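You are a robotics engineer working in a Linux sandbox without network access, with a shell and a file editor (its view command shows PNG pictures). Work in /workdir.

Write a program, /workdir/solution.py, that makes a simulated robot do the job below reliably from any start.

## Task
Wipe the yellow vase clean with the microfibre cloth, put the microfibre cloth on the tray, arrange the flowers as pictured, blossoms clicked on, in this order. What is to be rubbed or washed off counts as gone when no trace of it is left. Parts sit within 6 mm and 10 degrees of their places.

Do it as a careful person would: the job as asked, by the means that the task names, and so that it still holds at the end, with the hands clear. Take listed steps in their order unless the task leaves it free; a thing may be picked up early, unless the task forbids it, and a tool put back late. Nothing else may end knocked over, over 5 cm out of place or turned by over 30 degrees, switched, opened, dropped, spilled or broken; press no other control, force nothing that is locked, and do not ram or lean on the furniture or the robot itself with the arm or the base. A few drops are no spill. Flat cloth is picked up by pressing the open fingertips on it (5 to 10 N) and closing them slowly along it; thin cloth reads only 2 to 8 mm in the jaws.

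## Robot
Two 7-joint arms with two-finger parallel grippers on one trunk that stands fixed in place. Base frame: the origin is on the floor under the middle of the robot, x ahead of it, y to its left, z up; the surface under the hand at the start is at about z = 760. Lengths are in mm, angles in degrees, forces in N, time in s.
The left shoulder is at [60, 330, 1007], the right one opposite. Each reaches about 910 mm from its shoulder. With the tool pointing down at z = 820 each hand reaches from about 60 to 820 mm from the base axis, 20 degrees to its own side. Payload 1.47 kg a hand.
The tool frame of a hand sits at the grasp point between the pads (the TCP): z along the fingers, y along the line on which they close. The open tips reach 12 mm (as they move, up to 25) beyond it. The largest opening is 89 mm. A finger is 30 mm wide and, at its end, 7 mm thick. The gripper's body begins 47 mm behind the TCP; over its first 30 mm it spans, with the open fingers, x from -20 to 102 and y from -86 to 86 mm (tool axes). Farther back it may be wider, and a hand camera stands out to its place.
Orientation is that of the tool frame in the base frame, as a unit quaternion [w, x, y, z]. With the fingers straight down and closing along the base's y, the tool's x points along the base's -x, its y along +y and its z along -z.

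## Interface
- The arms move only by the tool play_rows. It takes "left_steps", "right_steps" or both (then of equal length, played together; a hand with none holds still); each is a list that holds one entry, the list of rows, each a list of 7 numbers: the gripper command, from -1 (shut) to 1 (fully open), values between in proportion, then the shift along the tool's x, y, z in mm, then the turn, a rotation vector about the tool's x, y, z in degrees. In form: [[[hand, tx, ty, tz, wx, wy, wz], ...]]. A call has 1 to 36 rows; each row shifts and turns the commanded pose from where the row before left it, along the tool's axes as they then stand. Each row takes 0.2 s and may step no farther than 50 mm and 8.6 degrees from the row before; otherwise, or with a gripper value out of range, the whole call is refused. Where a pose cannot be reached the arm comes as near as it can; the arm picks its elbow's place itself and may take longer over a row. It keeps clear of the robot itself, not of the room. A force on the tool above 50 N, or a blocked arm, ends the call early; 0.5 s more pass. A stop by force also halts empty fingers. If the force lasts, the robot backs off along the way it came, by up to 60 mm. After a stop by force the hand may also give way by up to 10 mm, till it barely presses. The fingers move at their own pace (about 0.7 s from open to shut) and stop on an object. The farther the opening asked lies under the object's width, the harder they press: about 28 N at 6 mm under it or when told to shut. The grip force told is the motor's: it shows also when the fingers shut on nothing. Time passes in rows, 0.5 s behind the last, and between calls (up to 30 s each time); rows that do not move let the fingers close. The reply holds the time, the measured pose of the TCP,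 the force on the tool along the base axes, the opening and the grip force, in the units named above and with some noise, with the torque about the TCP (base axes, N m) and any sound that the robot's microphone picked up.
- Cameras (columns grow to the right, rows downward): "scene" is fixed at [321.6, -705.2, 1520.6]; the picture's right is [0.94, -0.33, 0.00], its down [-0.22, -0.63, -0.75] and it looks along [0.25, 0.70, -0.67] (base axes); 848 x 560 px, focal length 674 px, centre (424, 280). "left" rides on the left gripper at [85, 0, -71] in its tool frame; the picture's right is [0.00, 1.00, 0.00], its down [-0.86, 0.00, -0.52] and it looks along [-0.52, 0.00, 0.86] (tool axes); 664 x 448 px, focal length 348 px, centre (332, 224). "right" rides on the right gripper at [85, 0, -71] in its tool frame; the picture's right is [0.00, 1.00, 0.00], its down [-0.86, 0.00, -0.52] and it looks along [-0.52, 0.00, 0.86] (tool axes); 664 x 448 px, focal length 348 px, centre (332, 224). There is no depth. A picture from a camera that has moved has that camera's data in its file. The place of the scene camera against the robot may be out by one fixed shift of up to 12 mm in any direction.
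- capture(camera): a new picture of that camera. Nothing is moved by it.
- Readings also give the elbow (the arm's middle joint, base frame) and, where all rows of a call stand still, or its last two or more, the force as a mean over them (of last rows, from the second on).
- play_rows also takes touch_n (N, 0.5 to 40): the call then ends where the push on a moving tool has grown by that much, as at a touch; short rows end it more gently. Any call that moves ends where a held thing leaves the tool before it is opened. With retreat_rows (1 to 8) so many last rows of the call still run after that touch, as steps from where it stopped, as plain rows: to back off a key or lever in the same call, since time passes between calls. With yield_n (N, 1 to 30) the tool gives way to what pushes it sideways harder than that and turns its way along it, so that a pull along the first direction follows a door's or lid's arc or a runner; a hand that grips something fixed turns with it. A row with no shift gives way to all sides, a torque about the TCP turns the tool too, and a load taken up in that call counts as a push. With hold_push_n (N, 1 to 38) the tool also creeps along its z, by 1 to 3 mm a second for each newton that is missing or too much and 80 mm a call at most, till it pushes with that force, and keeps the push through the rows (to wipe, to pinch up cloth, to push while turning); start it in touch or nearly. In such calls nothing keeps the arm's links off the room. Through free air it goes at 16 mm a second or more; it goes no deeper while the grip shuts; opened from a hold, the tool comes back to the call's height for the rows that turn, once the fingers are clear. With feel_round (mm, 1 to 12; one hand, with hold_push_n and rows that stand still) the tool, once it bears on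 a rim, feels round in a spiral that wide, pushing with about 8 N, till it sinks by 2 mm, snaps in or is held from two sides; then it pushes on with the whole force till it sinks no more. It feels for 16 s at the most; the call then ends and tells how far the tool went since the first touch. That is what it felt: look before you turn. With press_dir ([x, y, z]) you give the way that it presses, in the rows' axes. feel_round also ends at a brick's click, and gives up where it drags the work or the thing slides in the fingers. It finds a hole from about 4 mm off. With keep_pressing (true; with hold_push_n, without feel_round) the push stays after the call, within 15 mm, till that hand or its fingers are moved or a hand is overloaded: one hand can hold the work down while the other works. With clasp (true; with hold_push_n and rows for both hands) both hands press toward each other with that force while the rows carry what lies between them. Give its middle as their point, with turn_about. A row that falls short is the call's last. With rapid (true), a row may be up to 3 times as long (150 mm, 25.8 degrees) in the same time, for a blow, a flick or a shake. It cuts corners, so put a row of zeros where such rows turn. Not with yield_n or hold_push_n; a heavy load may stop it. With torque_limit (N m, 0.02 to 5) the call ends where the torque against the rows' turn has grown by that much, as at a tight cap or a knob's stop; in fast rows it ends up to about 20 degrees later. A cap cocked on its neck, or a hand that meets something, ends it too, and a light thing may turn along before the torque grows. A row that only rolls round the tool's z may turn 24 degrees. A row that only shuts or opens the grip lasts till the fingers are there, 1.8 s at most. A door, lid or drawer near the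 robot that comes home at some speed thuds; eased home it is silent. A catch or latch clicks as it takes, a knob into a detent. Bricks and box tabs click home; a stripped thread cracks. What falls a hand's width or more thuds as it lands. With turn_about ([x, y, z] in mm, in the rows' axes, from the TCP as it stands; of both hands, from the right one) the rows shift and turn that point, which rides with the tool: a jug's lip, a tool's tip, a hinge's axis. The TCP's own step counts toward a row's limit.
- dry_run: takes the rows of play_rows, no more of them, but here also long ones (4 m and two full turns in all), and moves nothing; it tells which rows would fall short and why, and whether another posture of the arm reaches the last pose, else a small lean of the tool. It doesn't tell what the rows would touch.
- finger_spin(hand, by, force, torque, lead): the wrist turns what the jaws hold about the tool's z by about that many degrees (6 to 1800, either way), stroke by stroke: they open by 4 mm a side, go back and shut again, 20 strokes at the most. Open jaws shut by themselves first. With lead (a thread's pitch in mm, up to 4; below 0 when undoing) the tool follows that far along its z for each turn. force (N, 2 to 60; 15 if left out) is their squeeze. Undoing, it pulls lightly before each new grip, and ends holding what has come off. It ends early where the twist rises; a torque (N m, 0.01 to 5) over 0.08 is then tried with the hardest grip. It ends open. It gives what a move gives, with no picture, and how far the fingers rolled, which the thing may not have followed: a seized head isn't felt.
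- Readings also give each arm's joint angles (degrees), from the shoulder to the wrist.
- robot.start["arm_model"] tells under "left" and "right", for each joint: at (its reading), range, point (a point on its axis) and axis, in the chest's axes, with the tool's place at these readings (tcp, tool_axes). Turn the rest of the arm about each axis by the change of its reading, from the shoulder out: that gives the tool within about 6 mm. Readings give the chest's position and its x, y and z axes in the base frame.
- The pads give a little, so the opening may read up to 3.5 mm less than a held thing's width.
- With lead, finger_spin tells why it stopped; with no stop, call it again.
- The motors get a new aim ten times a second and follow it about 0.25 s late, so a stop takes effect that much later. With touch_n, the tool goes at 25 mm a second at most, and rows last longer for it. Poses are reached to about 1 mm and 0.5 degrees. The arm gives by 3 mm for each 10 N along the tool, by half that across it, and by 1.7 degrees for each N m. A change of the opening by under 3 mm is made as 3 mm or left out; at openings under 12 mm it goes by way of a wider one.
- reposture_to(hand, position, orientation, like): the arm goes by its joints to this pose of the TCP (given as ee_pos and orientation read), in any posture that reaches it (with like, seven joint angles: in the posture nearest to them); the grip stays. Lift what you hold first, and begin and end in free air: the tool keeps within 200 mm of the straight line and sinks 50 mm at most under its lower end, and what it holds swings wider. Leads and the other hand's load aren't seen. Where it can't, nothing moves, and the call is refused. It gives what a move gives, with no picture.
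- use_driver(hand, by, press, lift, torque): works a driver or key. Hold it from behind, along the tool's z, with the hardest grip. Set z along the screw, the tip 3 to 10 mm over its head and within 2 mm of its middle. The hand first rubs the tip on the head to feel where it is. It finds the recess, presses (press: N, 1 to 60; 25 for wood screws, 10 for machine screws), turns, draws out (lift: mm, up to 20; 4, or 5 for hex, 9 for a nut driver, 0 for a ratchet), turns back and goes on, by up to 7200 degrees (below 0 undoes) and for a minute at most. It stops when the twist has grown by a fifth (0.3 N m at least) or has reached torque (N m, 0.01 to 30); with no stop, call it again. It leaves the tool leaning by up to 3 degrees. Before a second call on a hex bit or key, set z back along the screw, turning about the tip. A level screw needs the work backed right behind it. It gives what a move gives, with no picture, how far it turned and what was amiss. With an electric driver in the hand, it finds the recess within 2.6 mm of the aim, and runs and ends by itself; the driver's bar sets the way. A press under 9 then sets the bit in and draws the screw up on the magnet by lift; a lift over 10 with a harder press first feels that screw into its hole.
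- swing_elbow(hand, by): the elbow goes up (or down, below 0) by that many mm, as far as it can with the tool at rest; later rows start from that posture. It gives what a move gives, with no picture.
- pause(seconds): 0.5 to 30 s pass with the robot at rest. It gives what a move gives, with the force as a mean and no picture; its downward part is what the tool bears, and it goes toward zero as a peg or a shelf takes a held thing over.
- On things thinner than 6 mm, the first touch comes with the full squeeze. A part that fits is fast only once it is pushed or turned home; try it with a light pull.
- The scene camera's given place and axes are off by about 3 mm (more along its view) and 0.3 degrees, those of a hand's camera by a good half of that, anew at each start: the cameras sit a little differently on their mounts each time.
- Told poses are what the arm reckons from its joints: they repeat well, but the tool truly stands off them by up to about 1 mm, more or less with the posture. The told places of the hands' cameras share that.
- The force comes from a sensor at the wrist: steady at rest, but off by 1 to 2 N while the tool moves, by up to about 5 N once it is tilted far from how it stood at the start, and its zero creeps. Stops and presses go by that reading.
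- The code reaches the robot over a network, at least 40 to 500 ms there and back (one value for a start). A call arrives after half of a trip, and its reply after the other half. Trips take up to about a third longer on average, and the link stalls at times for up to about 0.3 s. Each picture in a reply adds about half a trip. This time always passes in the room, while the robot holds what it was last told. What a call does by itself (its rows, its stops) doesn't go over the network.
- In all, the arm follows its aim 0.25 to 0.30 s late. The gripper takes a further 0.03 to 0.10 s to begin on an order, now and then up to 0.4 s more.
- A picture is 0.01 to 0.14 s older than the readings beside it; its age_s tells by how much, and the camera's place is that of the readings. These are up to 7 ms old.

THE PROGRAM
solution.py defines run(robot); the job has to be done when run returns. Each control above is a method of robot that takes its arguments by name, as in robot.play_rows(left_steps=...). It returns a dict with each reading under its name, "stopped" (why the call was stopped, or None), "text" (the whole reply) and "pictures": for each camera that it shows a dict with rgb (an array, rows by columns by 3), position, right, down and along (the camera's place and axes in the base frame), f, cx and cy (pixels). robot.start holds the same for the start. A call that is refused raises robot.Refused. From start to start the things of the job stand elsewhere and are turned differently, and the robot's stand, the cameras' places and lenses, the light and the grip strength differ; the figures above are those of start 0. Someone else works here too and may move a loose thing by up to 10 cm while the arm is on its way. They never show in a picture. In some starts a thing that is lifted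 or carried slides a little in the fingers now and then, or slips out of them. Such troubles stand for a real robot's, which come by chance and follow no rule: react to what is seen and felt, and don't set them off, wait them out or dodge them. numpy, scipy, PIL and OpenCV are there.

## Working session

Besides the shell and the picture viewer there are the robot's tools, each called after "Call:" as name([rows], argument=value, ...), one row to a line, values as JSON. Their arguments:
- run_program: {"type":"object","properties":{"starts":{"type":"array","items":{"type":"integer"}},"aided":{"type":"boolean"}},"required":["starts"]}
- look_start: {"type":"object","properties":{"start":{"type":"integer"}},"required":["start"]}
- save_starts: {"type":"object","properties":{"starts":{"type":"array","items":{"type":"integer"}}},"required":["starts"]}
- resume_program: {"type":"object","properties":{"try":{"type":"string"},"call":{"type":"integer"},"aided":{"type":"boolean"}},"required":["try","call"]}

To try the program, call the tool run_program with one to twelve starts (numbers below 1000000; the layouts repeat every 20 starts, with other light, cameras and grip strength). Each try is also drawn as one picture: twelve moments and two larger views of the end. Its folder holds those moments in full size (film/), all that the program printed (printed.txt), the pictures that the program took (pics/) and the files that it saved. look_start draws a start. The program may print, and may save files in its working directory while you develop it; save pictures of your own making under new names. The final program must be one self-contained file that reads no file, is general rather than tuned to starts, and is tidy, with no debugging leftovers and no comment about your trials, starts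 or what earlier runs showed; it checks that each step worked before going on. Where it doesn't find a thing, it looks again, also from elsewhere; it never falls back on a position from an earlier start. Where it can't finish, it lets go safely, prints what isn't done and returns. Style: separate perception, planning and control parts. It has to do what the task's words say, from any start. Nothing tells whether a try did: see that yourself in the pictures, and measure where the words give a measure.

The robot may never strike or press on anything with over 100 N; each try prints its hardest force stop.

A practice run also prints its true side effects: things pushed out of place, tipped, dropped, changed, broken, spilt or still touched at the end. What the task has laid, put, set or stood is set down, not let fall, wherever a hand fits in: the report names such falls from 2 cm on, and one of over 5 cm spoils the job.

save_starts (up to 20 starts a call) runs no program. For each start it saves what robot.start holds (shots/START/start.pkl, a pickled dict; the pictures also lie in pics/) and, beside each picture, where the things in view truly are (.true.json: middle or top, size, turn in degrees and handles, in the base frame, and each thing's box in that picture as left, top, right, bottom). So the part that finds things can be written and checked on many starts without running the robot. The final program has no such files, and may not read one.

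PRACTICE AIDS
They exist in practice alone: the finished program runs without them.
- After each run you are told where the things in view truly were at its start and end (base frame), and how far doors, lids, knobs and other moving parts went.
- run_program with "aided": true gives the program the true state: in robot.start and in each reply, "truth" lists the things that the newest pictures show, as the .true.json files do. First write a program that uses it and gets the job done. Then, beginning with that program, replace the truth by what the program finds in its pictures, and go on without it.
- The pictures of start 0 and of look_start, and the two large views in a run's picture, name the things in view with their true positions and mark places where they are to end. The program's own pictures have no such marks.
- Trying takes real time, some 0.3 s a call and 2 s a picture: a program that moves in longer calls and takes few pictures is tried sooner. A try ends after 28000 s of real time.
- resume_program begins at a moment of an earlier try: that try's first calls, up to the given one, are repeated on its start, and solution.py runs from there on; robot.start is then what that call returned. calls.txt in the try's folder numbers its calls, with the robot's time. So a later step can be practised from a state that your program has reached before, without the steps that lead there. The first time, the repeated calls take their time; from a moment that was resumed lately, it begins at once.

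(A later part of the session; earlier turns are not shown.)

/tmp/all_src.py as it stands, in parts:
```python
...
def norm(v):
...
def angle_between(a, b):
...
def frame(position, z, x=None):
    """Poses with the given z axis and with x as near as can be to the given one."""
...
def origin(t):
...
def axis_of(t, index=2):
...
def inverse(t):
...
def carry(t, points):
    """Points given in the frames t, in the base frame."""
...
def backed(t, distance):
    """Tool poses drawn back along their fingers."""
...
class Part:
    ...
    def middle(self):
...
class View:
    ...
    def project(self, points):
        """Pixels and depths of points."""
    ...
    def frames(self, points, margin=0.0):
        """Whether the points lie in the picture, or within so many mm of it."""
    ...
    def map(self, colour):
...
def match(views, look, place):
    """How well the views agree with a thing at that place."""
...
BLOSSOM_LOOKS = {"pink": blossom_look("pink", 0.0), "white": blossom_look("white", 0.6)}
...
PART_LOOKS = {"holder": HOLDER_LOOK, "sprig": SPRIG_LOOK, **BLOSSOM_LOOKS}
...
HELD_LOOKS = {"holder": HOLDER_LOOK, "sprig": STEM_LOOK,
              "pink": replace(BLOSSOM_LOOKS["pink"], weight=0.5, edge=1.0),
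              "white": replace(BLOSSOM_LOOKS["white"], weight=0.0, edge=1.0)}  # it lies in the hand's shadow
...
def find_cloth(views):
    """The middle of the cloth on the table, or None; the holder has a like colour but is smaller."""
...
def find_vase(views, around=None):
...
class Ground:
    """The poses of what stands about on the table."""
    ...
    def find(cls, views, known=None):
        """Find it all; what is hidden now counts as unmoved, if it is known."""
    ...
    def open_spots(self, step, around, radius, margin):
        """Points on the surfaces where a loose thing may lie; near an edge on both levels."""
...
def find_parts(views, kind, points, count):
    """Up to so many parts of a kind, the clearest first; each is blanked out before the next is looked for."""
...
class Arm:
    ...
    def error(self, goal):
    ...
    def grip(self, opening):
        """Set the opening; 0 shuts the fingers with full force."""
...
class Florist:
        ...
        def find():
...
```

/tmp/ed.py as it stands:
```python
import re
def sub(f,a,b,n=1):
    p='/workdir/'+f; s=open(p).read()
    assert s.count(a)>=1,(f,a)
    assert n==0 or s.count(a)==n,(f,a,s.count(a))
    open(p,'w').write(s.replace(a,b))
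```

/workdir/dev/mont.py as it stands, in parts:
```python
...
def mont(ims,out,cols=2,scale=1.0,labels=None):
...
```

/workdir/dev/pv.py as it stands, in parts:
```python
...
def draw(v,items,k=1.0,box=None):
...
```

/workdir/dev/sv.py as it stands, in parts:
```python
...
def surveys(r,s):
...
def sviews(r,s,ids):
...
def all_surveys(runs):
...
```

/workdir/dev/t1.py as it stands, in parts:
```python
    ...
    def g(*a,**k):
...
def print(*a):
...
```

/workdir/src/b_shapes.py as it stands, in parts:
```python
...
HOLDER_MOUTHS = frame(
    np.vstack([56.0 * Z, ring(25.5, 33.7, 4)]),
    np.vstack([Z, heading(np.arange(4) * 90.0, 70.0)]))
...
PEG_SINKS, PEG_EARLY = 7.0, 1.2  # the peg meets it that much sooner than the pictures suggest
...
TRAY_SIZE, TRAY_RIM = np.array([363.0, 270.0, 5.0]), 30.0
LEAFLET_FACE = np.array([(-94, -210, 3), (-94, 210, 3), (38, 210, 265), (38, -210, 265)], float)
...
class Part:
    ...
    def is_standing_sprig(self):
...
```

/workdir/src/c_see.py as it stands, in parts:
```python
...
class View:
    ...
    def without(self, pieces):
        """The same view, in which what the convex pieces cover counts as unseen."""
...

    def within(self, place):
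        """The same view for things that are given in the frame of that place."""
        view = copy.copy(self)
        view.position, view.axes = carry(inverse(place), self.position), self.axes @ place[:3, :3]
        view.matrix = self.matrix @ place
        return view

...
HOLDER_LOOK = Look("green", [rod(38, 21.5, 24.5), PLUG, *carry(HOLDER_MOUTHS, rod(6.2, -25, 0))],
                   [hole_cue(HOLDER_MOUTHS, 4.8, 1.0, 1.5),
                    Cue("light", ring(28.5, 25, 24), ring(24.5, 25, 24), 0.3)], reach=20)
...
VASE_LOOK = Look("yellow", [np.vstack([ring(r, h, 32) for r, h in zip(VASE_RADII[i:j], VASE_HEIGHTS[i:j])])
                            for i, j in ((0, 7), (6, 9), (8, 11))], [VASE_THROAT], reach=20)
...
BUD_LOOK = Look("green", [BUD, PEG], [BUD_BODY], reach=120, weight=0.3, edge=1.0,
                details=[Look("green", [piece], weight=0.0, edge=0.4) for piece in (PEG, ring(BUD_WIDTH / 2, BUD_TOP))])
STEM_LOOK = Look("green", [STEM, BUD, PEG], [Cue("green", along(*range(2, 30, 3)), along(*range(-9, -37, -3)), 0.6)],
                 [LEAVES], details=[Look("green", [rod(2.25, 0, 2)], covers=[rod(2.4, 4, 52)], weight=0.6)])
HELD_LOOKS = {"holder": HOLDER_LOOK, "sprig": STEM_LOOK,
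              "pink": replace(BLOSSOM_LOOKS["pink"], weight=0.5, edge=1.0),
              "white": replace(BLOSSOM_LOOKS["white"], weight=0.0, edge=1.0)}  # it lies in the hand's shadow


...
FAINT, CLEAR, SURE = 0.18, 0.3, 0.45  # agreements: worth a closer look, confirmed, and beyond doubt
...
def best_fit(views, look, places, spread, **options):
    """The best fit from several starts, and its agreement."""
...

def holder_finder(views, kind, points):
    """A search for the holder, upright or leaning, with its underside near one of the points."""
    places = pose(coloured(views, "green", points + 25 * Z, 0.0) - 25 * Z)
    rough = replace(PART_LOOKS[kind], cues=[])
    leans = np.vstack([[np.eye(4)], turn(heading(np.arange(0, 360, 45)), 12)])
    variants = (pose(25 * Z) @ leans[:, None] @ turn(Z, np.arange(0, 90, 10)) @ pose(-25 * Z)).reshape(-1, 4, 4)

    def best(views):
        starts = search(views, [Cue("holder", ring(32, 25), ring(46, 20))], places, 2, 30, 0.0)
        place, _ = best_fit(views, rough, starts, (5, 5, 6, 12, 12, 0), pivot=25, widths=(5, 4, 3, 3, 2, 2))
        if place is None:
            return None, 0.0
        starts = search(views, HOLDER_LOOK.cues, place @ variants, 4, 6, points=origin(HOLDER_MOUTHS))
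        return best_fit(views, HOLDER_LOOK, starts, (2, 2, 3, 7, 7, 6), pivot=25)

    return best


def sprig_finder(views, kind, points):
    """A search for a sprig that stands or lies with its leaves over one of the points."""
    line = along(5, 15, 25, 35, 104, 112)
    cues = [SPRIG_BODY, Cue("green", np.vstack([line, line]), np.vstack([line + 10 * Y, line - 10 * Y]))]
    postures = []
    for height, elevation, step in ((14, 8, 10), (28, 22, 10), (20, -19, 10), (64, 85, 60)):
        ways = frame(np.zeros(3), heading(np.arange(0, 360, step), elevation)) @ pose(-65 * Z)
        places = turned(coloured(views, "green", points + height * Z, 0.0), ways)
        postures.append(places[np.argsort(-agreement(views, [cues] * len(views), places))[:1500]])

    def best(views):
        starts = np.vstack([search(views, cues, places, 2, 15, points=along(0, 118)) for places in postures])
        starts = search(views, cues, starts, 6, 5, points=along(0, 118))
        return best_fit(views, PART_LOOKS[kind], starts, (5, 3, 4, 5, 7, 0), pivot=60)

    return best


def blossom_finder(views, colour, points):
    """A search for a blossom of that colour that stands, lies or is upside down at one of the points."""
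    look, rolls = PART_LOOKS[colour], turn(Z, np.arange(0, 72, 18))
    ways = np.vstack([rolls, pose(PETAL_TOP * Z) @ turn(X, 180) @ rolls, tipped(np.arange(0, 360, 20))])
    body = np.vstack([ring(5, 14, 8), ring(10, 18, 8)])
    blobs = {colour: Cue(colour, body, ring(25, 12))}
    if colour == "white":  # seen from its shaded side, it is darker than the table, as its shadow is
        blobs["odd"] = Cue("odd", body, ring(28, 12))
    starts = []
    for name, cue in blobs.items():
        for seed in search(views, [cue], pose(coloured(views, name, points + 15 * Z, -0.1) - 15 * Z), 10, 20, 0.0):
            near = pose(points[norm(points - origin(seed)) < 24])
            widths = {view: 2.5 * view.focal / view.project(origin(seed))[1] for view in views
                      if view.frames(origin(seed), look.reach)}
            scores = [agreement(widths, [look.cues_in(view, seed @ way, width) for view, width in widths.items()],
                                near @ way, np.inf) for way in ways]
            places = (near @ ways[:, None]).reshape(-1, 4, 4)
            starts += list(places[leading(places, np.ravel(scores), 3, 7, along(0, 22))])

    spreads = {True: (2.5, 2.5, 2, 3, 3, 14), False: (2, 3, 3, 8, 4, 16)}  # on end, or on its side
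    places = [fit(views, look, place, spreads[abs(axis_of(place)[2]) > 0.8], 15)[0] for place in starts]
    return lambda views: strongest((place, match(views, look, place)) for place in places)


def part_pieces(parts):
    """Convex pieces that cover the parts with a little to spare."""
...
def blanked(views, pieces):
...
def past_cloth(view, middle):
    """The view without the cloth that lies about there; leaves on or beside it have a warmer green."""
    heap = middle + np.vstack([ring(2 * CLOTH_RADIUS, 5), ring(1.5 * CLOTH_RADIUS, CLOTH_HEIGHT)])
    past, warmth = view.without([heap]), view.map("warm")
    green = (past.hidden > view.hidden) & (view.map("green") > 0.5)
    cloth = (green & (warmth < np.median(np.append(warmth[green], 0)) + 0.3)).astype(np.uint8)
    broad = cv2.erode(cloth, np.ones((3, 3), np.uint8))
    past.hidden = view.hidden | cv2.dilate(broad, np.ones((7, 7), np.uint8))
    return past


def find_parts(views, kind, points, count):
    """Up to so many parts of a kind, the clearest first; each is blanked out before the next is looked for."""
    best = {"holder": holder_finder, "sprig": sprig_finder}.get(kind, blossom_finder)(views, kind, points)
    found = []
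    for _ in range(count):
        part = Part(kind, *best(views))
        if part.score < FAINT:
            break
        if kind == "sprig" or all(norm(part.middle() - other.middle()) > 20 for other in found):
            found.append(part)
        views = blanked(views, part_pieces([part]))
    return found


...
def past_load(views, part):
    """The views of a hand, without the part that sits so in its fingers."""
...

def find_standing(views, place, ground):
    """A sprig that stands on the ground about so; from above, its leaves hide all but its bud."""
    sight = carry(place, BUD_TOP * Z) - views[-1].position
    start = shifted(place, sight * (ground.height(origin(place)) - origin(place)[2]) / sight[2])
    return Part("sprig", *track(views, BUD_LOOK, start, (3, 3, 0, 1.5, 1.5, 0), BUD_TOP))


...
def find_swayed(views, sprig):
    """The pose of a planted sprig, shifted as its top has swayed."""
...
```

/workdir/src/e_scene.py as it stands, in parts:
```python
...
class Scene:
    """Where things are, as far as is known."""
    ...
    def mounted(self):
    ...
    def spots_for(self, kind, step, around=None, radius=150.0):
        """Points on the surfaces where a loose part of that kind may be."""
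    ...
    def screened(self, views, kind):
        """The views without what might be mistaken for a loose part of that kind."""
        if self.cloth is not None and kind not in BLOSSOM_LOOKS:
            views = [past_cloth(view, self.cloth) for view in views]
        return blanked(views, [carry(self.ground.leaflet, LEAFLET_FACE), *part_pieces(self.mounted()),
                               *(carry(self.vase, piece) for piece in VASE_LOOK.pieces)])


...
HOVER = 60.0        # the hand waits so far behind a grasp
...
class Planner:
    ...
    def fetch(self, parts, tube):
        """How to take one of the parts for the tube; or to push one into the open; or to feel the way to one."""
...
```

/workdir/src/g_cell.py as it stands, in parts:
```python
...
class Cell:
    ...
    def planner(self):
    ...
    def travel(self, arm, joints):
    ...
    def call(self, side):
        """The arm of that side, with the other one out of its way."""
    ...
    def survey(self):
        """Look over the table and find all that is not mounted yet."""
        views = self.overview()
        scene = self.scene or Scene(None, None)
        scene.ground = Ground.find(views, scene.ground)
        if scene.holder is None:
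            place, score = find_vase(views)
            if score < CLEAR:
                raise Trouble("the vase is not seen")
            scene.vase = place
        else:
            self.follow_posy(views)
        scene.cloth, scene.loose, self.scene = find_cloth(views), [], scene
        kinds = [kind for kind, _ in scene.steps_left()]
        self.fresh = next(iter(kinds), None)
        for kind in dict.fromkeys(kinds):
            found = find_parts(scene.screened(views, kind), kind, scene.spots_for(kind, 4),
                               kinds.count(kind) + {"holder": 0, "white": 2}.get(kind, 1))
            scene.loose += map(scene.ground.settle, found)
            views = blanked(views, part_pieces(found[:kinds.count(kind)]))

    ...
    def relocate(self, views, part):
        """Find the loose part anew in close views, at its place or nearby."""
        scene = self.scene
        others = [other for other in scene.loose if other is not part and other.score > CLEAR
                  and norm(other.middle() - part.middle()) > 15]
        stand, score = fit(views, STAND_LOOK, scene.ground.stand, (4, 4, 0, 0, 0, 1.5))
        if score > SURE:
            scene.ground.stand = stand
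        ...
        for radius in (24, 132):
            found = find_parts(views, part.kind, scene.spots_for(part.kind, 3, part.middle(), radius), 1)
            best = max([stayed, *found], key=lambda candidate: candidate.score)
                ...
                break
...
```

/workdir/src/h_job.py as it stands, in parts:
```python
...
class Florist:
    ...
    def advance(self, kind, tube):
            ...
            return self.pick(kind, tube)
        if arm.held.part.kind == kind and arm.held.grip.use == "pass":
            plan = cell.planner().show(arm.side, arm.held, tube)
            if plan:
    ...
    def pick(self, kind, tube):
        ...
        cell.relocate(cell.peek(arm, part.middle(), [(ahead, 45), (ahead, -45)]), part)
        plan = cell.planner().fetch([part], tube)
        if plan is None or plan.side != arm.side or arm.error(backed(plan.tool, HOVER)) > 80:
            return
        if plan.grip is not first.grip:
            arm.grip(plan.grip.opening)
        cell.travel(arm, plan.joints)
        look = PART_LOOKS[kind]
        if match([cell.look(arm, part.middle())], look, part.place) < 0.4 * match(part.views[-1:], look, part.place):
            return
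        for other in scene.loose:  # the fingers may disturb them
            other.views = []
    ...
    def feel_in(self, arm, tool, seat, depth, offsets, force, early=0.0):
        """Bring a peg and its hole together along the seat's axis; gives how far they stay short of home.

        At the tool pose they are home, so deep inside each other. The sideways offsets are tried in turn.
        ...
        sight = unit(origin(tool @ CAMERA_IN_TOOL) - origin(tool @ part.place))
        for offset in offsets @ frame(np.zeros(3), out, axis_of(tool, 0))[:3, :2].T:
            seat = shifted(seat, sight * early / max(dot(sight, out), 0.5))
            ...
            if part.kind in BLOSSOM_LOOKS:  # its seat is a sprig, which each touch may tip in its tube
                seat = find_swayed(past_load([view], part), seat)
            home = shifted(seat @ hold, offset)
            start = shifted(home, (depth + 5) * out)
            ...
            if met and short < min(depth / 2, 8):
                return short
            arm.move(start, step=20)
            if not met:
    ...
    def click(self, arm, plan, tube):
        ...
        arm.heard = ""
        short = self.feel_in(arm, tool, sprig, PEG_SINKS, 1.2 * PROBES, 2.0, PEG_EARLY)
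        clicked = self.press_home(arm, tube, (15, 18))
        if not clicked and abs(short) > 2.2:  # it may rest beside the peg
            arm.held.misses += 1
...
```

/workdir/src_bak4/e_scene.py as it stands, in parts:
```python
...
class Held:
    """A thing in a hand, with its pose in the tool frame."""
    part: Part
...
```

View /workdir/v/m.png

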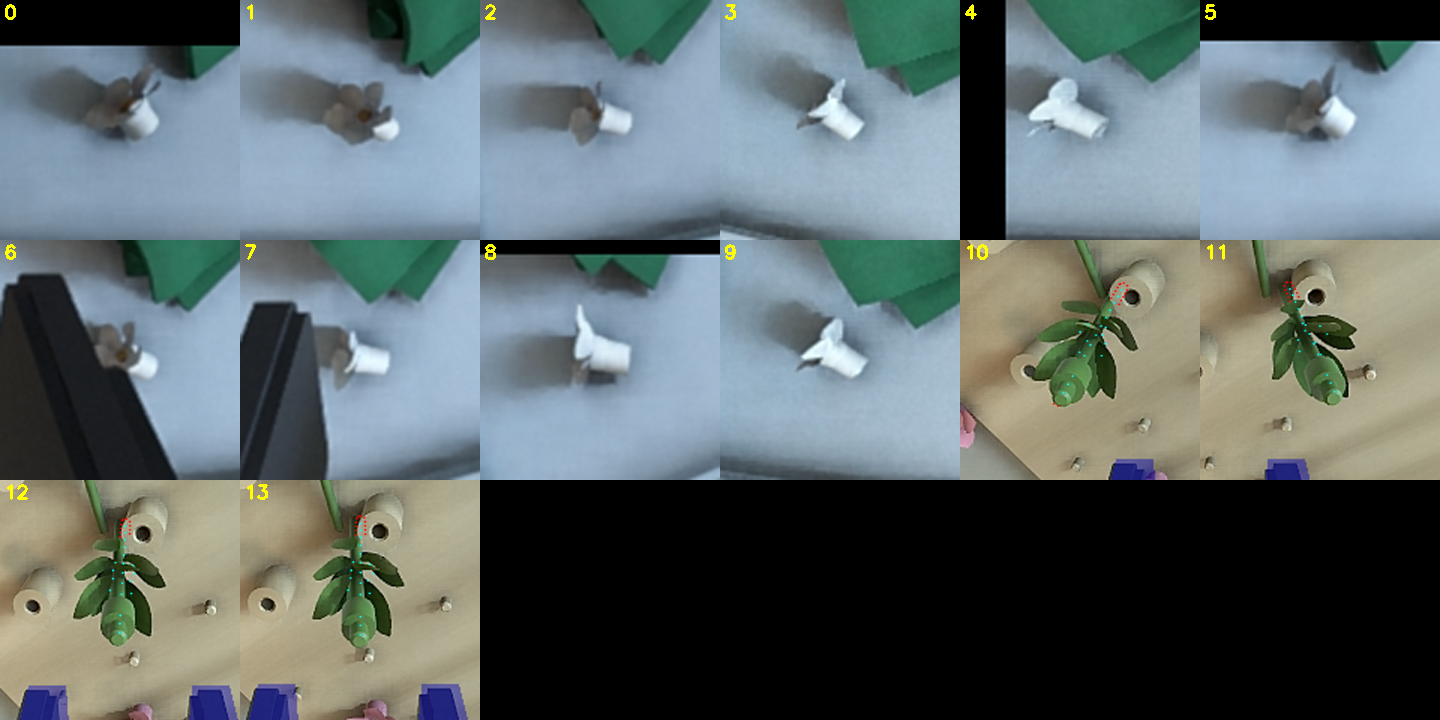

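```bash
cd /workdir; grep -n "misses" src/*.py; sed -n '/    def fetch/,/    def put/p' src/e_scene.py | grep -v '^$' | head -150; sed -n '/^class Part/,/^def /p' src/b_shapes.py | grep -v '^$'; sed -n '/^def find_crowned/,/^def /p' src/c_see.py | head -12
```

```text
src/e_scene.py:56:    misses: list = field(default_factory=list)    # tool poses of grasps that failed
src/e_scene.py:186:    misses: int = 0
src/e_scene.py:346:            for miss in self.scene.misses:
src/e_scene.py:362:        missed = sum(norm(origin(miss) - part.middle()) < 70 for miss in self.scene.misses)
src/e_scene.py:386:            costs += sum(2 * (norm(origin(tools) - origin(miss)) < 12) for miss in scene.misses)
src/h_job.py:201:        elif arm.held.part.kind == kind and arm.held.grip.use == "mount" and arm.held.misses < 3:
src/h_job.py:231:        scene.misses.append(plan.tool)
src/h_job.py:236:        scene.misses.pop()
src/h_job.py:379:        arm.held.misses += 1
src/h_job.py:390:        self.feel_in(arm, tool, seat, SPRIG_SINKS - 1, 2.5 * (PROBES if arm.held.misses else PROBES[:2]), 3.0)
src/h_job.py:401:        if arm.held.misses or not self.follow(views, tube):
src/h_job.py:411:            arm.held.misses += 1
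    def fetch(self, parts, tube):
        """How to take one of the parts for the tube; or to push one into the open; or to feel the way to one."""
        plain = [part for part in parts if part.score > CLEAR]
        return (self.pick(parts, tube) or cheapest(plan for part in plain for plan in self._shoves(part, tube))
                or self.pick(parts, tube, 2.5))
    def pick(self, parts, tube, brush=0.0):
        """Which of the parts to take for the tube, with which hand and how; it may brush things by so much."""
        kind, best = parts[0].kind, None
        sequels = {side: self.lean_costs(side, kind, tube) for side in SIDES}
        for grip in GRIPS[kind]:
            if best is None or best.cost > grip.cost + 1:
                best = cheapest([best, *(plan for part in parts for plan in self._picks(part, grip, sequels, brush))])
        return best
    def _picks(self, part, grip, sequels, brush):
        others, fixed = [other for other in self.scene.loose if other is not part], self.scene.fixed()
        obstacles = fixed + part_obstacles([part]) + part_obstacles(others, shrink=3.0)
        hand, shut = (hand_balls(opening) - (0, 0, 0, brush) for opening in (grip.opening, np.mean(grip.widths)))
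        def risk(tools):
            """What it costs that the fingers come near things there, or have missed there before."""
            hard = fixed.near(part.middle(), 160)
            clear = ((fingers_gap(obstacles.near(part.middle(), 160), hand, tools) > 1.2)
                     & (fingers_gap(hard, shut, tools) > 0.2))
            posts = fingers_gap(Obstacles(hard.rods, floor=0.0), hand, tools)
            costs = np.where(clear, np.clip(1.5 - posts / 4, 0, None), np.inf)
            for miss in self.scene.misses:
                alike = (axis_of(tools) @ axis_of(miss) > 0.94) & (np.abs(axis_of(tools, 1) @ axis_of(miss, 1)) > 0.9)
                costs += alike * np.clip(3 - norm(origin(tools) - origin(miss)) / 8, 0, None)
            return costs
        if grip.name in LEAN_COSTS:
            tools, leans, costs = axial_grasps(part, grip)
            costs += risk(tools)
        else:
            tools, costs = side_grasps(part, grip, risk)
        if grip.use == "mount":
            onward = {side: np.array([sequels[side][lean] for lean in leans]) for side in SIDES}
        else:
            onward = {side: min(sequels[opposite(side)].values()) if grip.use == "pass" else 1.0 for side in SIDES}
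        balls = part.balls()
        buried = part_obstacles(others).clearance(balls[:, :3] + along(12, 24)[:, None], balls[:, 3]).min() < -4
        missed = sum(norm(origin(miss) - part.middle()) < 70 for miss in self.scene.misses)
        costs = (costs + grip.cost + 1.5 * buried + missed + 4 * max(SURE - part.score, 0)
                 + self.tightness(hand, fixed + part_obstacles(others), tools))
        stages = [backed(tools, HOVER), shifted(tools, lift_of(part)), backed(tools, 20), tools]
        for side in SIDES:
            extra = np.minimum(onward[side], np.inf if grip is BY_BUD else DETOUR_COST)
            plan = self.choose(side, hand, obstacles, stages, 1.2, costs + extra)
            yield plan and replace(plan, grip=grip, part=part)
    def _shoves(self, part, tube):
        scene, hand, balls = self.scene, hand_balls(0), part.balls()
        others = [other for other in scene.loose if other is not part]
        obstacles, thickest = scene.fixed() + part_obstacles(others), balls[balls[:, 3] > 5]
        spot = thickest[thickest[:, 3] > thickest[0, 3] - 1, :3].mean(0) * (1, 1, 0)
        azimuths, leans, spins, heights = grid(np.arange(0, 360, 30), (0, 25, 45, 65), (0, 90, 180, 270), (5, 10, 15))
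        for way in SHOVE * heading(np.arange(0, 360, 30)):
            path = balls[:, :3] + np.multiply.outer((0.1, 0.4, 0.7, 1), way)[:, None] + 3 * Z
            if obstacles.clearance(path, balls[:, 3]).min() < -2 or scene.ground.inside(path).min() < 60:
                continue
            behind = (dot(spot - thickest[:, :3], unit(way)) + thickest[:, 3]).max()
            tips = spot - (behind + 12) * unit(way) + np.outer(scene.ground.height(spot) + heights, Z)
            tools = backed(frame(tips, -heading(azimuths, 90 - leans), way) @ turn(Z, spins), finger_reach(0))
            free = np.min([fingers_gap(part_obstacles([part]), hand, backed(tools, back)) for back in (0, 20)], 0) > 1
            costs = np.where(free, leans / 60 + heights / 15 + np.abs(axis_of(tools, 0) @ unit(way)), np.inf)
            costs += sum(2 * (norm(origin(tools) - origin(miss)) < 12) for miss in scene.misses)
            stages = [backed(tools, HOVER), tools, shifted(tools, way), backed(shifted(tools, way), HOVER), tools]
            plan = cheapest(self.choose(side, hand, obstacles, stages, 1.5, costs) for side in SIDES)
            if plan:
                moved = Part(part.kind, shifted(part.place, way))
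                then = Planner(replace(scene, loose=[*others, moved]), self.kinematics, self.joints)
                after = then.pick([moved], tube)
                cost = after.cost if after else 20 - min(norm((spot + way - origin(scene.vase))[:2]), 150) / 15
                yield replace(plan, cost=plan.cost + cost, grip=BY_TIPS, part=part, way=way)
    def rest(self, side, held):
        """Where to set down what the hand holds, so that either hand can take it from there."""
        obstacles, ground = self.scene.obstacles(), self.scene.ground
        points = ground.open_spots(40, None, 0.0, 65.0)
        points = points[(points[:, 2] == TABLE_Z) & (ground.height(points, 40) == TABLE_Z)]
        room = Obstacles(obstacles.rods, obstacles.boxes, 0.0).distance(points + 15 * Z)
        costs = np.clip(1 - room / 75, 0, None) * 4 + np.where(room < 28, np.inf, 0)
        for kinematics in self.kinematics.values():
            tools = frame(points + 40 * Z, -Z, points - kinematics.points[0])
            joints, reached = kinematics.solve(tools)
            costs += np.where(reached, kinematics.strain(joints), 3)
        order = np.argsort(costs)[:min(96, np.isfinite(costs).sum())]
        plans = (self._rest_at(side, held, points[order[i:i + 16]], costs[order[i:i + 16]])
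                 for i in range(0, len(order), 16))
        return next(filter(None, plans), None)
    def _rest_at(self, side, held, points, costs):
        obstacles, balls = self.scene.obstacles(), Part(held.part.kind, pose()).balls()
        ways, extra = self._rests(held, points)
        places = turned(points, ways)
        tools, centres = places @ inverse(held.part.place), carry(places, balls[:, :3])
        room = np.minimum(Obstacles(obstacles.rods, obstacles.boxes, 0.0).clearance(centres, balls[:, 3]),
                          self.scene.ground.inside(centres).min(1) - 35)
        hand = hand_balls(held.grip.opening)
        lifts = np.clip(1.5 - Obstacles().clearance(carry(tools, hand[:, :3]), hand[:, 3]), 0, 12)  # off the table
        tools = shifted(tools, np.outer(lifts, Z))
        costs = (costs[:, None] + extra).ravel() + np.where(room < 8, np.inf, lifts / 2)
        return self.choose(side, hand, obstacles, [shifted(tools, HOVER * Z), backed(tools, 40), tools], 1.0, costs)
    def _rests(self, held, points):
        """The ways in which the held part can be set on the table, and what each of them costs at the points."""
        if held.part.kind == "sprig":
            azimuths, elevations = grid(np.arange(0, 360, 30), (10, 22, 36))
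            ways = frame(3 * Z - 55 * heading(azimuths), heading(azimuths, elevations), Z)
            return ways @ held.hand_up(), elevations / 12
        upright = turn(Z, np.arange(0, 360, 20))
        if held.grip.use == "mount":
            return upright, np.zeros(len(upright))
        # A blossom that cannot be stood up is laid so that a hand can come at it from the side of its petals.
        azimuths, elevations, rolls = grid(np.arange(0, 360, 30), (LYING, 5, -10), np.arange(-40, 41, 20))
        tools = shifted(turned(points, tipped(azimuths)) @ BY_SIDES.holds(180, LYING - 70), 8 * Z)
        onward = np.min([self.rate(side, hand_balls(BY_SIDES.opening), self.scene.obstacles(),
                                   [backed(tools, HOVER), tools], 1.0, np.zeros(len(tools)))[1] for side in SIDES], 0)
        costs = 4 + np.abs(rolls) / 40 + (LYING - elevations) / 20 + np.minimum(onward, 5).reshape(len(points), -1)
        lying = pose(3 * Z) @ tipped(azimuths, elevations) @ turn(Z, rolls) @ held.hand_up()
        return np.vstack([upright, lying]), np.pad(costs, ((0, 0), (len(upright), 0)))
    def show(self, side, held, tube):
        """How the hand shows the sprig to the other one, which is to take its bud and plant it; or None."""
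        other, obstacles = opposite(side), self.scene.obstacles()
        lean_costs = self.lean_costs(other, "sprig", tube)
        if np.isinf(min(lean_costs.values())):
            return None
        toward = np.sign(self.kinematics[other].points[0, 1])
        x, y, z, azimuths, elevations = grid(np.arange(280, 600, 70), np.arange(-280, 281, 80), (860, 930, 1010),
                                             toward * np.array([60, 90, 120]), (30, 55))
        places = (frame(np.stack([x, y, z], 1), heading(azimuths, elevations), Z)
                  @ held.hand_up() @ pose(-PART_MIDDLES["sprig"] * Z))
        peril = self.scene.ground.peril(carry(places, along(0, SPRIG_LENGTH))).max(1)
        tools = places @ inverse(held.part.place)
        joints, costs = self.rate(side, held.hand(), obstacles, [tools, backed(tools, HOVER)], 25,
                                  np.where(peril < 1.5, 2 * peril + (z - 860) / 200, np.inf))
        found = []
        for i in np.argsort(costs)[:min(40, np.isfinite(costs).sum())]:
            taking = self.take(other, places[i], self.kinematics[side].obstacles(joints[i], held.leaving()), lean_costs)
            if taking:
                found.append(Plan(side, tools[i], joints[i], costs[i] + taking.cost))
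            if len(found) == 8:
                break
        return cheapest(found)
    def take(self, side, sprig, giver, lean_costs):
        """How the hand takes the bud of a sprig that is shown to it, beside the giver's arm."""
        azimuths, leans = grid(np.arange(0, 360, 30), list(lean_costs))
        hand, obstacles = hand_balls(BY_BUD.opening), self.scene.obstacles()
        tools = sprig @ BY_BUD.holds(azimuths, leans)
        stages = [backed(tools, HOVER), backed(tools, 30), tools]
        room = Reach(self.kinematics[side], hand, obstacles).hand_gap(stages[0])
        costs = (np.array([lean_costs[lean] + LEAN_COSTS["bud"][lean] for lean in leans])
                 + np.clip(3 - room / 15, 0, 3) + self.tightness(hand, obstacles, tools, 50))
        return self.choose(side, hand, obstacles + giver, stages, 12, costs)
    def nudge(self, side, tube):
        """How the shut fingertips press on a mounted blossom."""
class Part:
    """A part at a pose; score tells how clearly it was seen, and views holds the close ones that showed it there."""
    kind: str
    place: np.ndarray
    score: float = 1.0
    views: list = field(default_factory=list)
    def middle(self):
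        return carry(self.place, PART_MIDDLES[self.kind] * Z)
    def is_standing_sprig(self):
        return self.kind == "sprig" and axis_of(self.place)[2] > 0.8
    def rods(self):
        return [(carry(self.place, a), carry(self.place, b), radius) for a, b, radius in PART_RODS[self.kind]]
    def balls(self):
        return np.array([(*centre, radius) for a, b, radius in self.rods()
                         for centre in np.linspace(a, b, int(norm(b - a) / max(radius, 7)) + 1)])
def tipped(azimuths, elevations=LYING):
def find_crowned(views, colour, seat):
    """The pose of a sprig in its seat, by the blossom on it and turned as that is; or None."""
    look, crown = replace(BLOSSOM_LOOKS[colour], reach=120), pose(BUD_TOP * Z)
    place, score = track(views, look, seat @ crown, (0, 0, 1.5, 2.5, 2.5, 16), SPRIG_SINKS / 2 - BUD_TOP)
    return place @ inverse(crown) if score > CLEAR and angle_between(axis_of(place), axis_of(seat)) < 10 else None


def find_shown(views, sprig, grip, closing):
```

```bash
cd /workdir/dev; cat > wb2.py <<'EOF'
from sv import *
r,s='028','2004'; c=np.array([551,67,776.]); tiles=[]
S=surveys(r,s); g=Ground.find(sviews(r,s,S[0])[0])
for ids in S[1:4]:
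  V,P=sviews(r,s,ids)
  pts=g.open_spots(4,c,40,8.0)
  for name,look in (('normal',BLOSSOM_LOOKS['white']),('edge',HELD_LOOKS['white'])):
    PART_LOOKS['white']=look
    for p in find_parts(V,'white',pts,1) or [None]:
        print(ids[0],name,p and (round(p.score,2),p.middle(),round(angle_between(axis_of(p.place),Z)),[round(match(V,l,p.place),2) for l in (BLOSSOM_LOOKS['white'],HELD_LOOKS['white'],BLOSSOM_LOOKS['pink'])]))
  if ids==S[1]:
    for v in V:
      if not v.frames(c,-10): continue
      q=v.project(c)[0].round().astype(int); h=50
      cut=lambda m:cv2.resize(cv2.copyMakeBorder(np.repeat(np.clip(m*255,0,255).astype(np.uint8)[...,None],3,2),400,400,400,400,0)[q[1]+400-h:q[1]+400+h,q[0]+400-h:q[0]+400+h],(200,200))
      tiles+= [cv2.resize(draw(v,[(look,p.place)],2,(c,50)),(200,200)),cut(v.map('white')/3),cut(v.map('odd'))]
mont(tiles,'/workdir/v/m.png',6,1.0)
EOF
python wb2.py
```

```text
143 normal None
143 edge (0.3, array([553.2,  69.4, 775.9]), 69, [0.14, 0.3, -0.0])
154 normal (0.24, array([552.9,  65. , 777.3]), 72, [0.24, 0.33, 0.0])
154 edge (0.37, array([552.8,  64.8, 778.6]), 71, [0.24, 0.37, 0.0])
165 normal None
165 edge (0.31, array([553.4,  69.9, 775.8]), 67, [0.15, 0.31, 0.0])
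```

View /workdir/v/m.png

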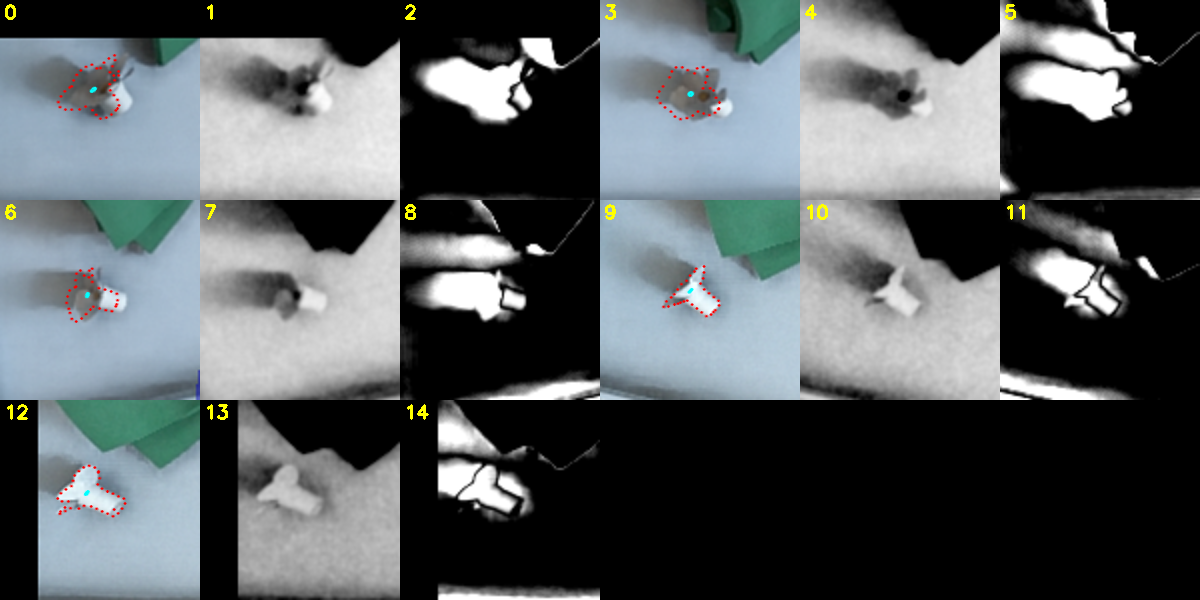

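```bash
cd /workdir; cat > /tmp/e.py <<'EOF'
exec(open('/tmp/ed.py').read())
# perception
sub('src/c_see.py','''    def within(self, place):
''','''    def without_patches(self, patches):
        """The same view, in which the marked pixels count as unseen, with their fringes, where they are broad."""
        view, broad = self.without([]), cv2.erode(patches.astype(np.uint8), np.ones((3, 3), np.uint8))
        view.hidden |= cv2.dilate(broad, np.ones((7, 7), np.uint8))
        return view

    def within(self, place):
''')
sub('src/c_see.py','''    past, warmth = view.without([heap]), view.map("warm")
    green = (past.hidden > view.hidden) & (view.map("green") > 0.5)
    cloth = (green & (warmth < np.median(np.append(warmth[green], 0)) + 0.3)).astype(np.uint8)
    broad = cv2.erode(cloth, np.ones((3, 3), np.uint8))
    past.hidden = view.hidden | cv2.dilate(broad, np.ones((7, 7), np.uint8))
    return past
''','''    green, warmth = (view.without([heap]).hidden > view.hidden) & (view.map("green") > 0.5), view.map("warm")
    return view.without_patches(green & (warmth < np.median(np.append(warmth[green], 0)) + 0.3))
''')
sub('src/c_see.py','''HELD_LOOKS = {"holder": HOLDER_LOOK, "sprig": STEM_LOOK,
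              "pink": replace(BLOSSOM_LOOKS["pink"], weight=0.5, edge=1.0),
              "white": replace(BLOSSOM_LOOKS["white"], weight=0.0, edge=1.0)}  # it lies in the hand's shadow
''','''# In the hand's shadow and on the pale tray, the white blossom shows by its edges alone.
WHITE_EDGES_LOOK = replace(BLOSSOM_LOOKS["white"], weight=0.0, edge=1.0)
HELD_LOOKS = {"holder": HOLDER_LOOK, "sprig": STEM_LOOK, "white": WHITE_EDGES_LOOK,
              "pink": replace(BLOSSOM_LOOKS["pink"], weight=0.5, edge=1.0)}
''')
sub('src/c_see.py','def holder_finder(views, kind, points):','def holder_finder(views, look, points):')
sub('src/c_see.py','rough = replace(PART_LOOKS[kind], cues=[])','rough = replace(look, cues=[])')
sub('src/c_see.py','''search(views, HOLDER_LOOK.cues, place @ variants, 4, 6, points=origin(HOLDER_MOUTHS))
        return best_fit(views, HOLDER_LOOK, starts,''','''search(views, look.cues, place @ variants, 4, 6, points=origin(HOLDER_MOUTHS))
        return best_fit(views, look, starts,''')
sub('src/c_see.py','def sprig_finder(views, kind, points):','def sprig_finder(views, look, points):')
sub('src/c_see.py','return best_fit(views, PART_LOOKS[kind], starts, (5, 3','return best_fit(views, look, starts, (5, 3')
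sub('src/c_see.py','''def blossom_finder(views, colour, points):
    """A search for a blossom of that colour that stands, lies or is upside down at one of the points."""
    look, rolls = PART_LOOKS[colour], turn''','''def blossom_finder(views, look, points):
    """A search for a blossom that stands, lies or is upside down at one of the points."""
    colour, rolls = look.colour, turn''')
sub('src/c_see.py','def find_parts(views, kind, points, count):','def find_parts(views, kind, points, count, look=None):')
sub('src/c_see.py','''    best = {"holder": holder_finder, "sprig": sprig_finder}.get(kind, blossom_finder)(views, kind, points)
    found = []
''','''    finder = {"holder": holder_finder, "sprig": sprig_finder}.get(kind, blossom_finder)
    best, found = finder(views, look or PART_LOOKS[kind], points), []
''')
sub('src/e_scene.py','''        if self.cloth is not None and kind not in BLOSSOM_LOOKS:
            views = [past_cloth(view, self.cloth) for view in views]
        return blanked(views, [carry(self.ground.leaflet, LEAFLET_FACE), *part_pieces(self.mounted()),
                               *(carry(self.vase, piece) for piece in VASE_LOOK.pieces)])
''','''        if kind == "white":
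            views = [view.without_patches(view.map("pink") > 0.5) for view in views]
        elif kind != "pink" and self.cloth is not None:
            views = [past_cloth(view, self.cloth) for view in views]
        return blanked(views, [carry(self.ground.leaflet, LEAFLET_FACE), *part_pieces(self.mounted()),
                               *(carry(self.vase, piece) for piece in VASE_LOOK.pieces)])

    def search(self, views, kind, points, count):
        """Up to so many loose parts of that kind at the points, the clearest first."""
        found = find_parts(views, kind, points, count)
        if kind == "white" and not any(part.score > CLEAR for part in found):
            on_tray = (np.abs(carry(inverse(self.ground.tray), points))[:, :2] < TRAY_SIZE[:2] / 2 - 12).all(1)
            views = views if self.cloth is None else [past_cloth(view, self.cloth) for view in views]
            for part in find_parts(views, kind, points[on_tray], 1, WHITE_EDGES_LOOK):
                found = [part, *(other for other in found if norm(other.middle() - part.middle()) > 20)]
        return sorted(found, key=lambda part: -part.score)
''')
sub('src/g_cell.py','''            found = find_parts(scene.screened(views, kind), kind, scene.spots_for(kind, 4),
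                               kinds.count(kind)''','''            found = scene.search(scene.screened(views, kind), kind, scene.spots_for(kind, 4),
                                 kinds.count(kind)''')
sub('src/g_cell.py','found = find_parts(views, part.kind, scene.spots_for(part.kind, 3','found = scene.search(views, part.kind, scene.spots_for(part.kind, 3')
# control
sub('src/b_shapes.py','''    views: list = field(default_factory=list)
''','''    views: list = field(default_factory=list)
    visits: int = 0  # how often a hand has come to take it
''')
sub('src/h_job.py','''        plan = cell.planner().fetch([part], tube)
        if plan is None or plan.side != arm.side or arm.error(backed(plan.tool, HOVER)) > 80:
            return
        if plan.grip is not first.grip:
            arm.grip(plan.grip.opening)
        cell.travel(arm, plan.joints)
        look = PART_LOOKS[kind]
        if match([cell.look(arm, part.middle())], look, part.place) < 0.4 * match(part.views[-1:], look, part.place):
            return
''','''        part.visits += 1
        plan, wary = cell.planner().fetch([part], tube), part.visits < 4
        if plan is None or (wary and (plan.side != arm.side or arm.error(backed(plan.tool, HOVER)) > 80)):
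            return
        arm = cell.call(plan.side)
        if plan.grip is not first.grip or plan.side != first.side:
            arm.grip(plan.grip.opening)
        cell.travel(arm, plan.joints)
        if wary and has_gone(cell.look(arm, part.middle()), part):
            return
''')
sub('src/c_see.py','''def find_standing(views, place, ground):''','''def has_gone(view, part):
    """Whether the loose part shows much less at its place than in its last close view."""
    look = BUD_LOOK if part.is_standing_sprig() else PART_LOOKS[part.kind]
    before = match(part.views[-1:], look, part.place)
    return match([view], look, part.place) < min(0.4 * before, before - 0.12)


def find_standing(views, place, ground):''')
sub('src/h_job.py','''        if arm.held.part.kind == kind and arm.held.grip.use == "pass":
            plan''','''        arm.held.rounds += 1
        use = arm.held.grip.use if arm.held.part.kind == kind and arm.held.misses < 3 and arm.held.rounds < 7 else None
        if use == "pass":
            plan''')
sub('src/h_job.py','''        elif arm.held.part.kind == kind and arm.held.grip.use == "mount" and arm.held.misses < 3:''','''        elif use == "mount":''')
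sub('src/e_scene.py','''    misses: int = 0
''','''    rounds: int = 0  # how often the hand has set out to hand it on or mount it
    misses: int = 0  # and how often it has missed the seat
''')
sub('src/h_job.py','''        """Bring a peg and its hole together along the seat's axis; gives how far they stay short of home.
''','''        """Bring a peg and its hole together along the seat's axis; tells whether they came quite home at once.
''')
sub('src/h_job.py','''        for offset in offsets @ frame(np.zeros(3), out, axis_of(tool, 0))[:3, :2].T:''','''        for probe, offset in enumerate(offsets @ frame(np.zeros(3), out, axis_of(tool, 0))[:3, :2].T):''')
sub('src/h_job.py','''                seat = find_swayed(past_load([view], part), seat)
''','''                before, seat = seat, find_swayed(past_load([view], part), seat)
                if norm(origin(seat) - origin(before)) > 4:  # too far to go by one picture
                    break
''')
sub('src/h_job.py','''                return short
''','''                return probe == 0 and abs(short) < 2.2
''')
sub('src/h_job.py','''        short = self.feel_in(arm, tool, sprig, PEG_SINKS''','''        home = self.feel_in(arm, tool, sprig, PEG_SINKS''')
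sub('src/h_job.py','''        if not clicked and abs(short) > 2.2:  # it may rest beside the peg''','''        if not (clicked or home):  # it may rest beside the peg''')
EOF
python /tmp/e.py; python dev/lint.py; grep -n "Held(" src/*.py; grep -n "PEG_EARLY" src/*.py; sed -n '/^class Held/,/^@/p' src/e_scene.py | head -12; cat dev/pv.py | head -12 | cut -c1-200
```

```text
src/e_scene.py:328:            plan = self.put(side, Held(Part(kind, inverse(grip.holds(45.0, lean))), grip), tube)
src/f_arm.py:102:        self.held = Held(Part(part.kind, inverse(self.tool) @ part.place), grip)
src/h_job.py:148:                    arm.held, scene.cloth = Held(Part("cloth", pose(30 * Z)), BY_FOLD), None
src/b_shapes.py:28:PEG_SINKS, PEG_EARLY = 7.0, 1.2  # the peg meets it that much sooner than the pictures suggest
src/h_job.py:413:        home = self.feel_in(arm, tool, sprig, PEG_SINKS, 1.2 * PROBES, 2.0, PEG_EARLY)
class Held:
    """A thing in a hand, with its pose in the tool frame, and how often it has missed its seat."""
    part: Part
    grip: Grip
    rounds: int = 0  # how often the hand has set out to hand it on or mount it
    misses: int = 0  # and how often it has missed the seat

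    def hand(self):
        return np.vstack([hand_balls(np.mean(self.grip.widths)), self.part.balls()])

    def leaving(self):
        """Balls that fill the hand as it lets go and draws back."""
import sys,time,glob,pickle
G={}
exec(''.join(open(f).read() for f in sorted(glob.glob('/workdir/src/[a-h]_*.py'))),G); globals().update({k:v for k,v in G.items() if not k.startswith('__')})
from ds import *
from mont import mont
def view_of(p,start=None):
    v=View(p,np.zeros(3) if start is None else start); v.rgb=p['rgb']
    if p['cam']=='scene': return v
    w=(p.get('read') or {}).get(p['cam']+'_grip_width',88.8)
    return v.without([carry(v.tool,q) for q in finger_pieces(w)])
def views_of(s): return [view_of(p) for p in shots(s) if p['cam']!='scene']
def draw(v,items,k=1.0,box=None):
```

```bash
cd /workdir; cat > /tmp/e.py <<'EOF'
exec(open('/tmp/ed.py').read())
sub('src/h_job.py','''                before, seat = seat, find_swayed(past_load([view], part), seat)
                if norm(origin(seat) - origin(before)) > 4:  # too far to go by one picture
                    break
''','''                swayed = find_swayed(past_load([view], part), seat)
                if norm(origin(swayed) - origin(seat)) < 4:
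                    seat = swayed
                elif probe:  # it is too far off to go by one picture
                    break
''')
sub('src/e_scene.py','with its pose in the tool frame, and how often it has missed its seat."""','with its pose in the tool frame."""')
EOF
python /tmp/e.py; cd dev; cat > wb3.py <<'EOF'
from sv import *
part=int(sys.argv[1]); jobs=[]
for r,s,ids in all_surveys(['027','028']): jobs.append((r,s,ids))
first={}
for r,s,ids in jobs: first.setdefault((r,s),ids)
todo=[j for j in jobs if j[1]=='2004'][1:4]+[(r,s,ids) for (r,s),ids in first.items()]
for r,s,ids in todo[part::2]:
    V,P=sviews(r,s,ids); V0=sviews(r,s,first[(r,s)])[0]
    g=Ground.find(V0); sc=Scene(g,find_vase(V0)[0]); sc.cloth=find_cloth(V)
    pts=sc.spots_for('white',4); W=sc.screened(V,'white'); f=lambda L:['%.2f %s'%(p.score,p.middle().round()) for p in L]
    on=(np.abs(carry(inverse(g.tray), pts))[:, :2] < TRAY_SIZE[:2] / 2 - 12).all(1)
    t=time.time(); tr=find_parts([past_cloth(v,sc.cloth) for v in W],'white',pts[on],1,WHITE_EDGES_LOOK); t=time.time()-t
    print(r,s,ids[0],'old',f(find_parts(sc.screened(V,'pink'),'white',pts,2)),'new',f(sc.search(W,'white',pts,2)),'tray',f(tr),round(t,1),flush=True)
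EOF
export OMP_NUM_THREADS=1; (timeout 560 python wb3.py 0 > /tmp/c0.txt 2>&1 &) ; timeout 560 python wb3.py 1 > /tmp/c1.txt 2>&1; sleep 15; cat /tmp/c0.txt /tmp/c1.txt | tr -s ' '
```

```text
028 2004 143 old ['0.21 [841. -53. 776.]', '0.21 [ 497. -105. 780.]'] new ['0.40 [553. 65. 780.]', '0.22 [820. 54. 775.]', '0.21 [ 497. -105. 780.]'] tray ['0.40 [553. 65. 780.]'] 7.6
028 2004 165 old ['0.21 [ 202. -563. 769.]', '0.20 [ 334. -375. 768.]'] new ['0.32 [817. 104. 775.]', '0.21 [ 202. -563. 769.]', '0.19 [ 497. -111. 769.]'] tray ['0.32 [817. 104. 775.]'] 8.5
027 1064 0 old ['0.53 [ 255. -248. 772.]', '0.25 [488. 153. 772.]'] new ['0.53 [ 255. -248. 772.]', '0.25 [488. 153. 772.]'] tray ['0.27 [818. 98. 776.]'] 8.5
027 1068 0 old ['0.53 [ 314. -233. 771.]', '0.32 [ 202. -143. 770.]'] new ['0.53 [ 314. -233. 771.]', '0.32 [ 202. -143. 770.]'] tray ['0.33 [664. 176. 776.]'] 6.9
027 1072 0 old ['0.44 [ 384. -234. 772.]', '0.26 [644. 136. 771.]'] new ['0.44 [ 384. -234. 772.]', '0.26 [644. 136. 771.]'] tray ['0.23 [645. 125. 771.]'] 6.7
027 1075 0 old ['0.55 [255. -43. 769.]', '0.28 [ 201. -112. 771.]'] new ['0.55 [255. -43. 769.]', '0.22 [489. 152. 774.]'] tray ['0.35 [684. 26. 774.]'] 8.5
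027 1078 0 old ['0.37 [ 280. -305. 774.]', '0.27 [470. -66. 772.]'] new ['0.37 [ 280. -305. 774.]', '0.22 [262. -76. 770.]'] tray ['0.28 [735. 62. 776.]'] 7.6
028 2001 0 old ['0.60 [454. -7. 786.]', '0.24 [626. 91. 775.]'] new ['0.60 [454. -7. 786.]', '0.24 [626. 91. 775.]'] tray ['0.24 [637. 332. 775.]'] 6.7
028 2003 0 old ['0.42 [ 522. -123. 772.]', '0.29 [568. -74. 775.]'] new ['0.42 [ 522. -123. 772.]', '0.29 [568. -74. 775.]'] tray ['0.28 [572. -79. 775.]'] 7.5
028 2006 0 old ['0.54 [336. -93. 770.]', '0.27 [592. 190. 772.]'] new ['0.54 [336. -93. 770.]', '0.27 [592. 190. 772.]'] tray ['0.26 [592. 190. 772.]'] 7.9
028 2009 0 old ['0.35 [ 358. -268. 771.]', '0.25 [584. 289. 777.]'] new ['0.35 [ 358. -268. 771.]', '0.25 [584. 289. 777.]'] tray ['0.33 [763. 258. 775.]'] 7.5
028 2004 154 old ['0.23 [553. 65. 777.]', '0.23 [ 497. -113. 770.]'] new ['0.28 [553. 69. 775.]', '0.23 [ 497. -113. 770.]'] tray ['0.28 [553. 69. 775.]'] 7.9
027 1061 0 old ['0.67 [452. -8. 781.]', '0.24 [631. 90. 771.]'] new ['0.67 [452. -8. 781.]', '0.24 [631. 90. 771.]'] tray ['0.24 [823. 217. 775.]'] 6.5
027 1065 0 old ['0.58 [424. -63. 786.]', '0.25 [588. 356. 771.]'] new ['0.58 [424. -63. 786.]', '0.26 [856. 314. 775.]'] tray ['0.23 [776. 225. 776.]'] 6.3
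027 1070 0 old ['0.66 [397. 116. 771.]', '0.26 [595. 291. 774.]'] new ['0.66 [397. 116. 771.]', '0.26 [595. 291. 774.]'] tray ['0.30 [593. 44. 770.]'] 6.7
027 1073 0 old ['0.56 [379. 73. 769.]', '0.24 [597. 284. 777.]'] new ['0.56 [379. 73. 769.]', '0.24 [597. 284. 777.]'] tray ['0.27 [773. 142. 774.]'] 6.8
027 1076 0 old ['0.52 [ 461. -181. 782.]', '0.23 [847. 263. 776.]'] new ['0.52 [ 461. -181. 782.]', '0.23 [847. 263. 776.]'] tray ['0.29 [841. 234. 774.]'] 7.0
028 2000 0 old ['0.65 [352. -66. 771.]', '0.26 [644. 41. 771.]'] new ['0.65 [352. -66. 771.]', '0.26 [644. 41. 771.]'] tray ['0.27 [633. 185. 775.]'] 6.2
028 2002 0 old ['0.49 [297. 3. 772.]', '0.23 [544. 339. 772.]'] new ['0.49 [297. 3. 772.]', '0.23 [544. 339. 772.]'] tray ['0.41 [583. 166. 775.]'] 7.1
028 2004 0 old ['0.49 [ 257. -246. 781.]', '0.23 [ 200. -304. 771.]'] new ['0.49 [ 257. -246. 781.]', '0.23 [ 200. -304. 771.]'] tray ['0.33 [690. 30. 774.]'] 8.2
028 2007 0 old ['0.53 [ 488. -295. 772.]', '0.25 [529. 3. 772.]'] new ['0.53 [ 488. -295. 772.]', '0.25 [529. 3. 772.]'] tray ['0.28 [842. 218. 775.]'] 5.8
028 2011 0 old ['0.67 [383. -25. 773.]', '0.29 [622. 131. 777.]'] new ['0.67 [383. -25. 773.]', '0.29 [622. 131. 777.]'] tray ['0.24 [626. 370. 774.]'] 6.6
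```

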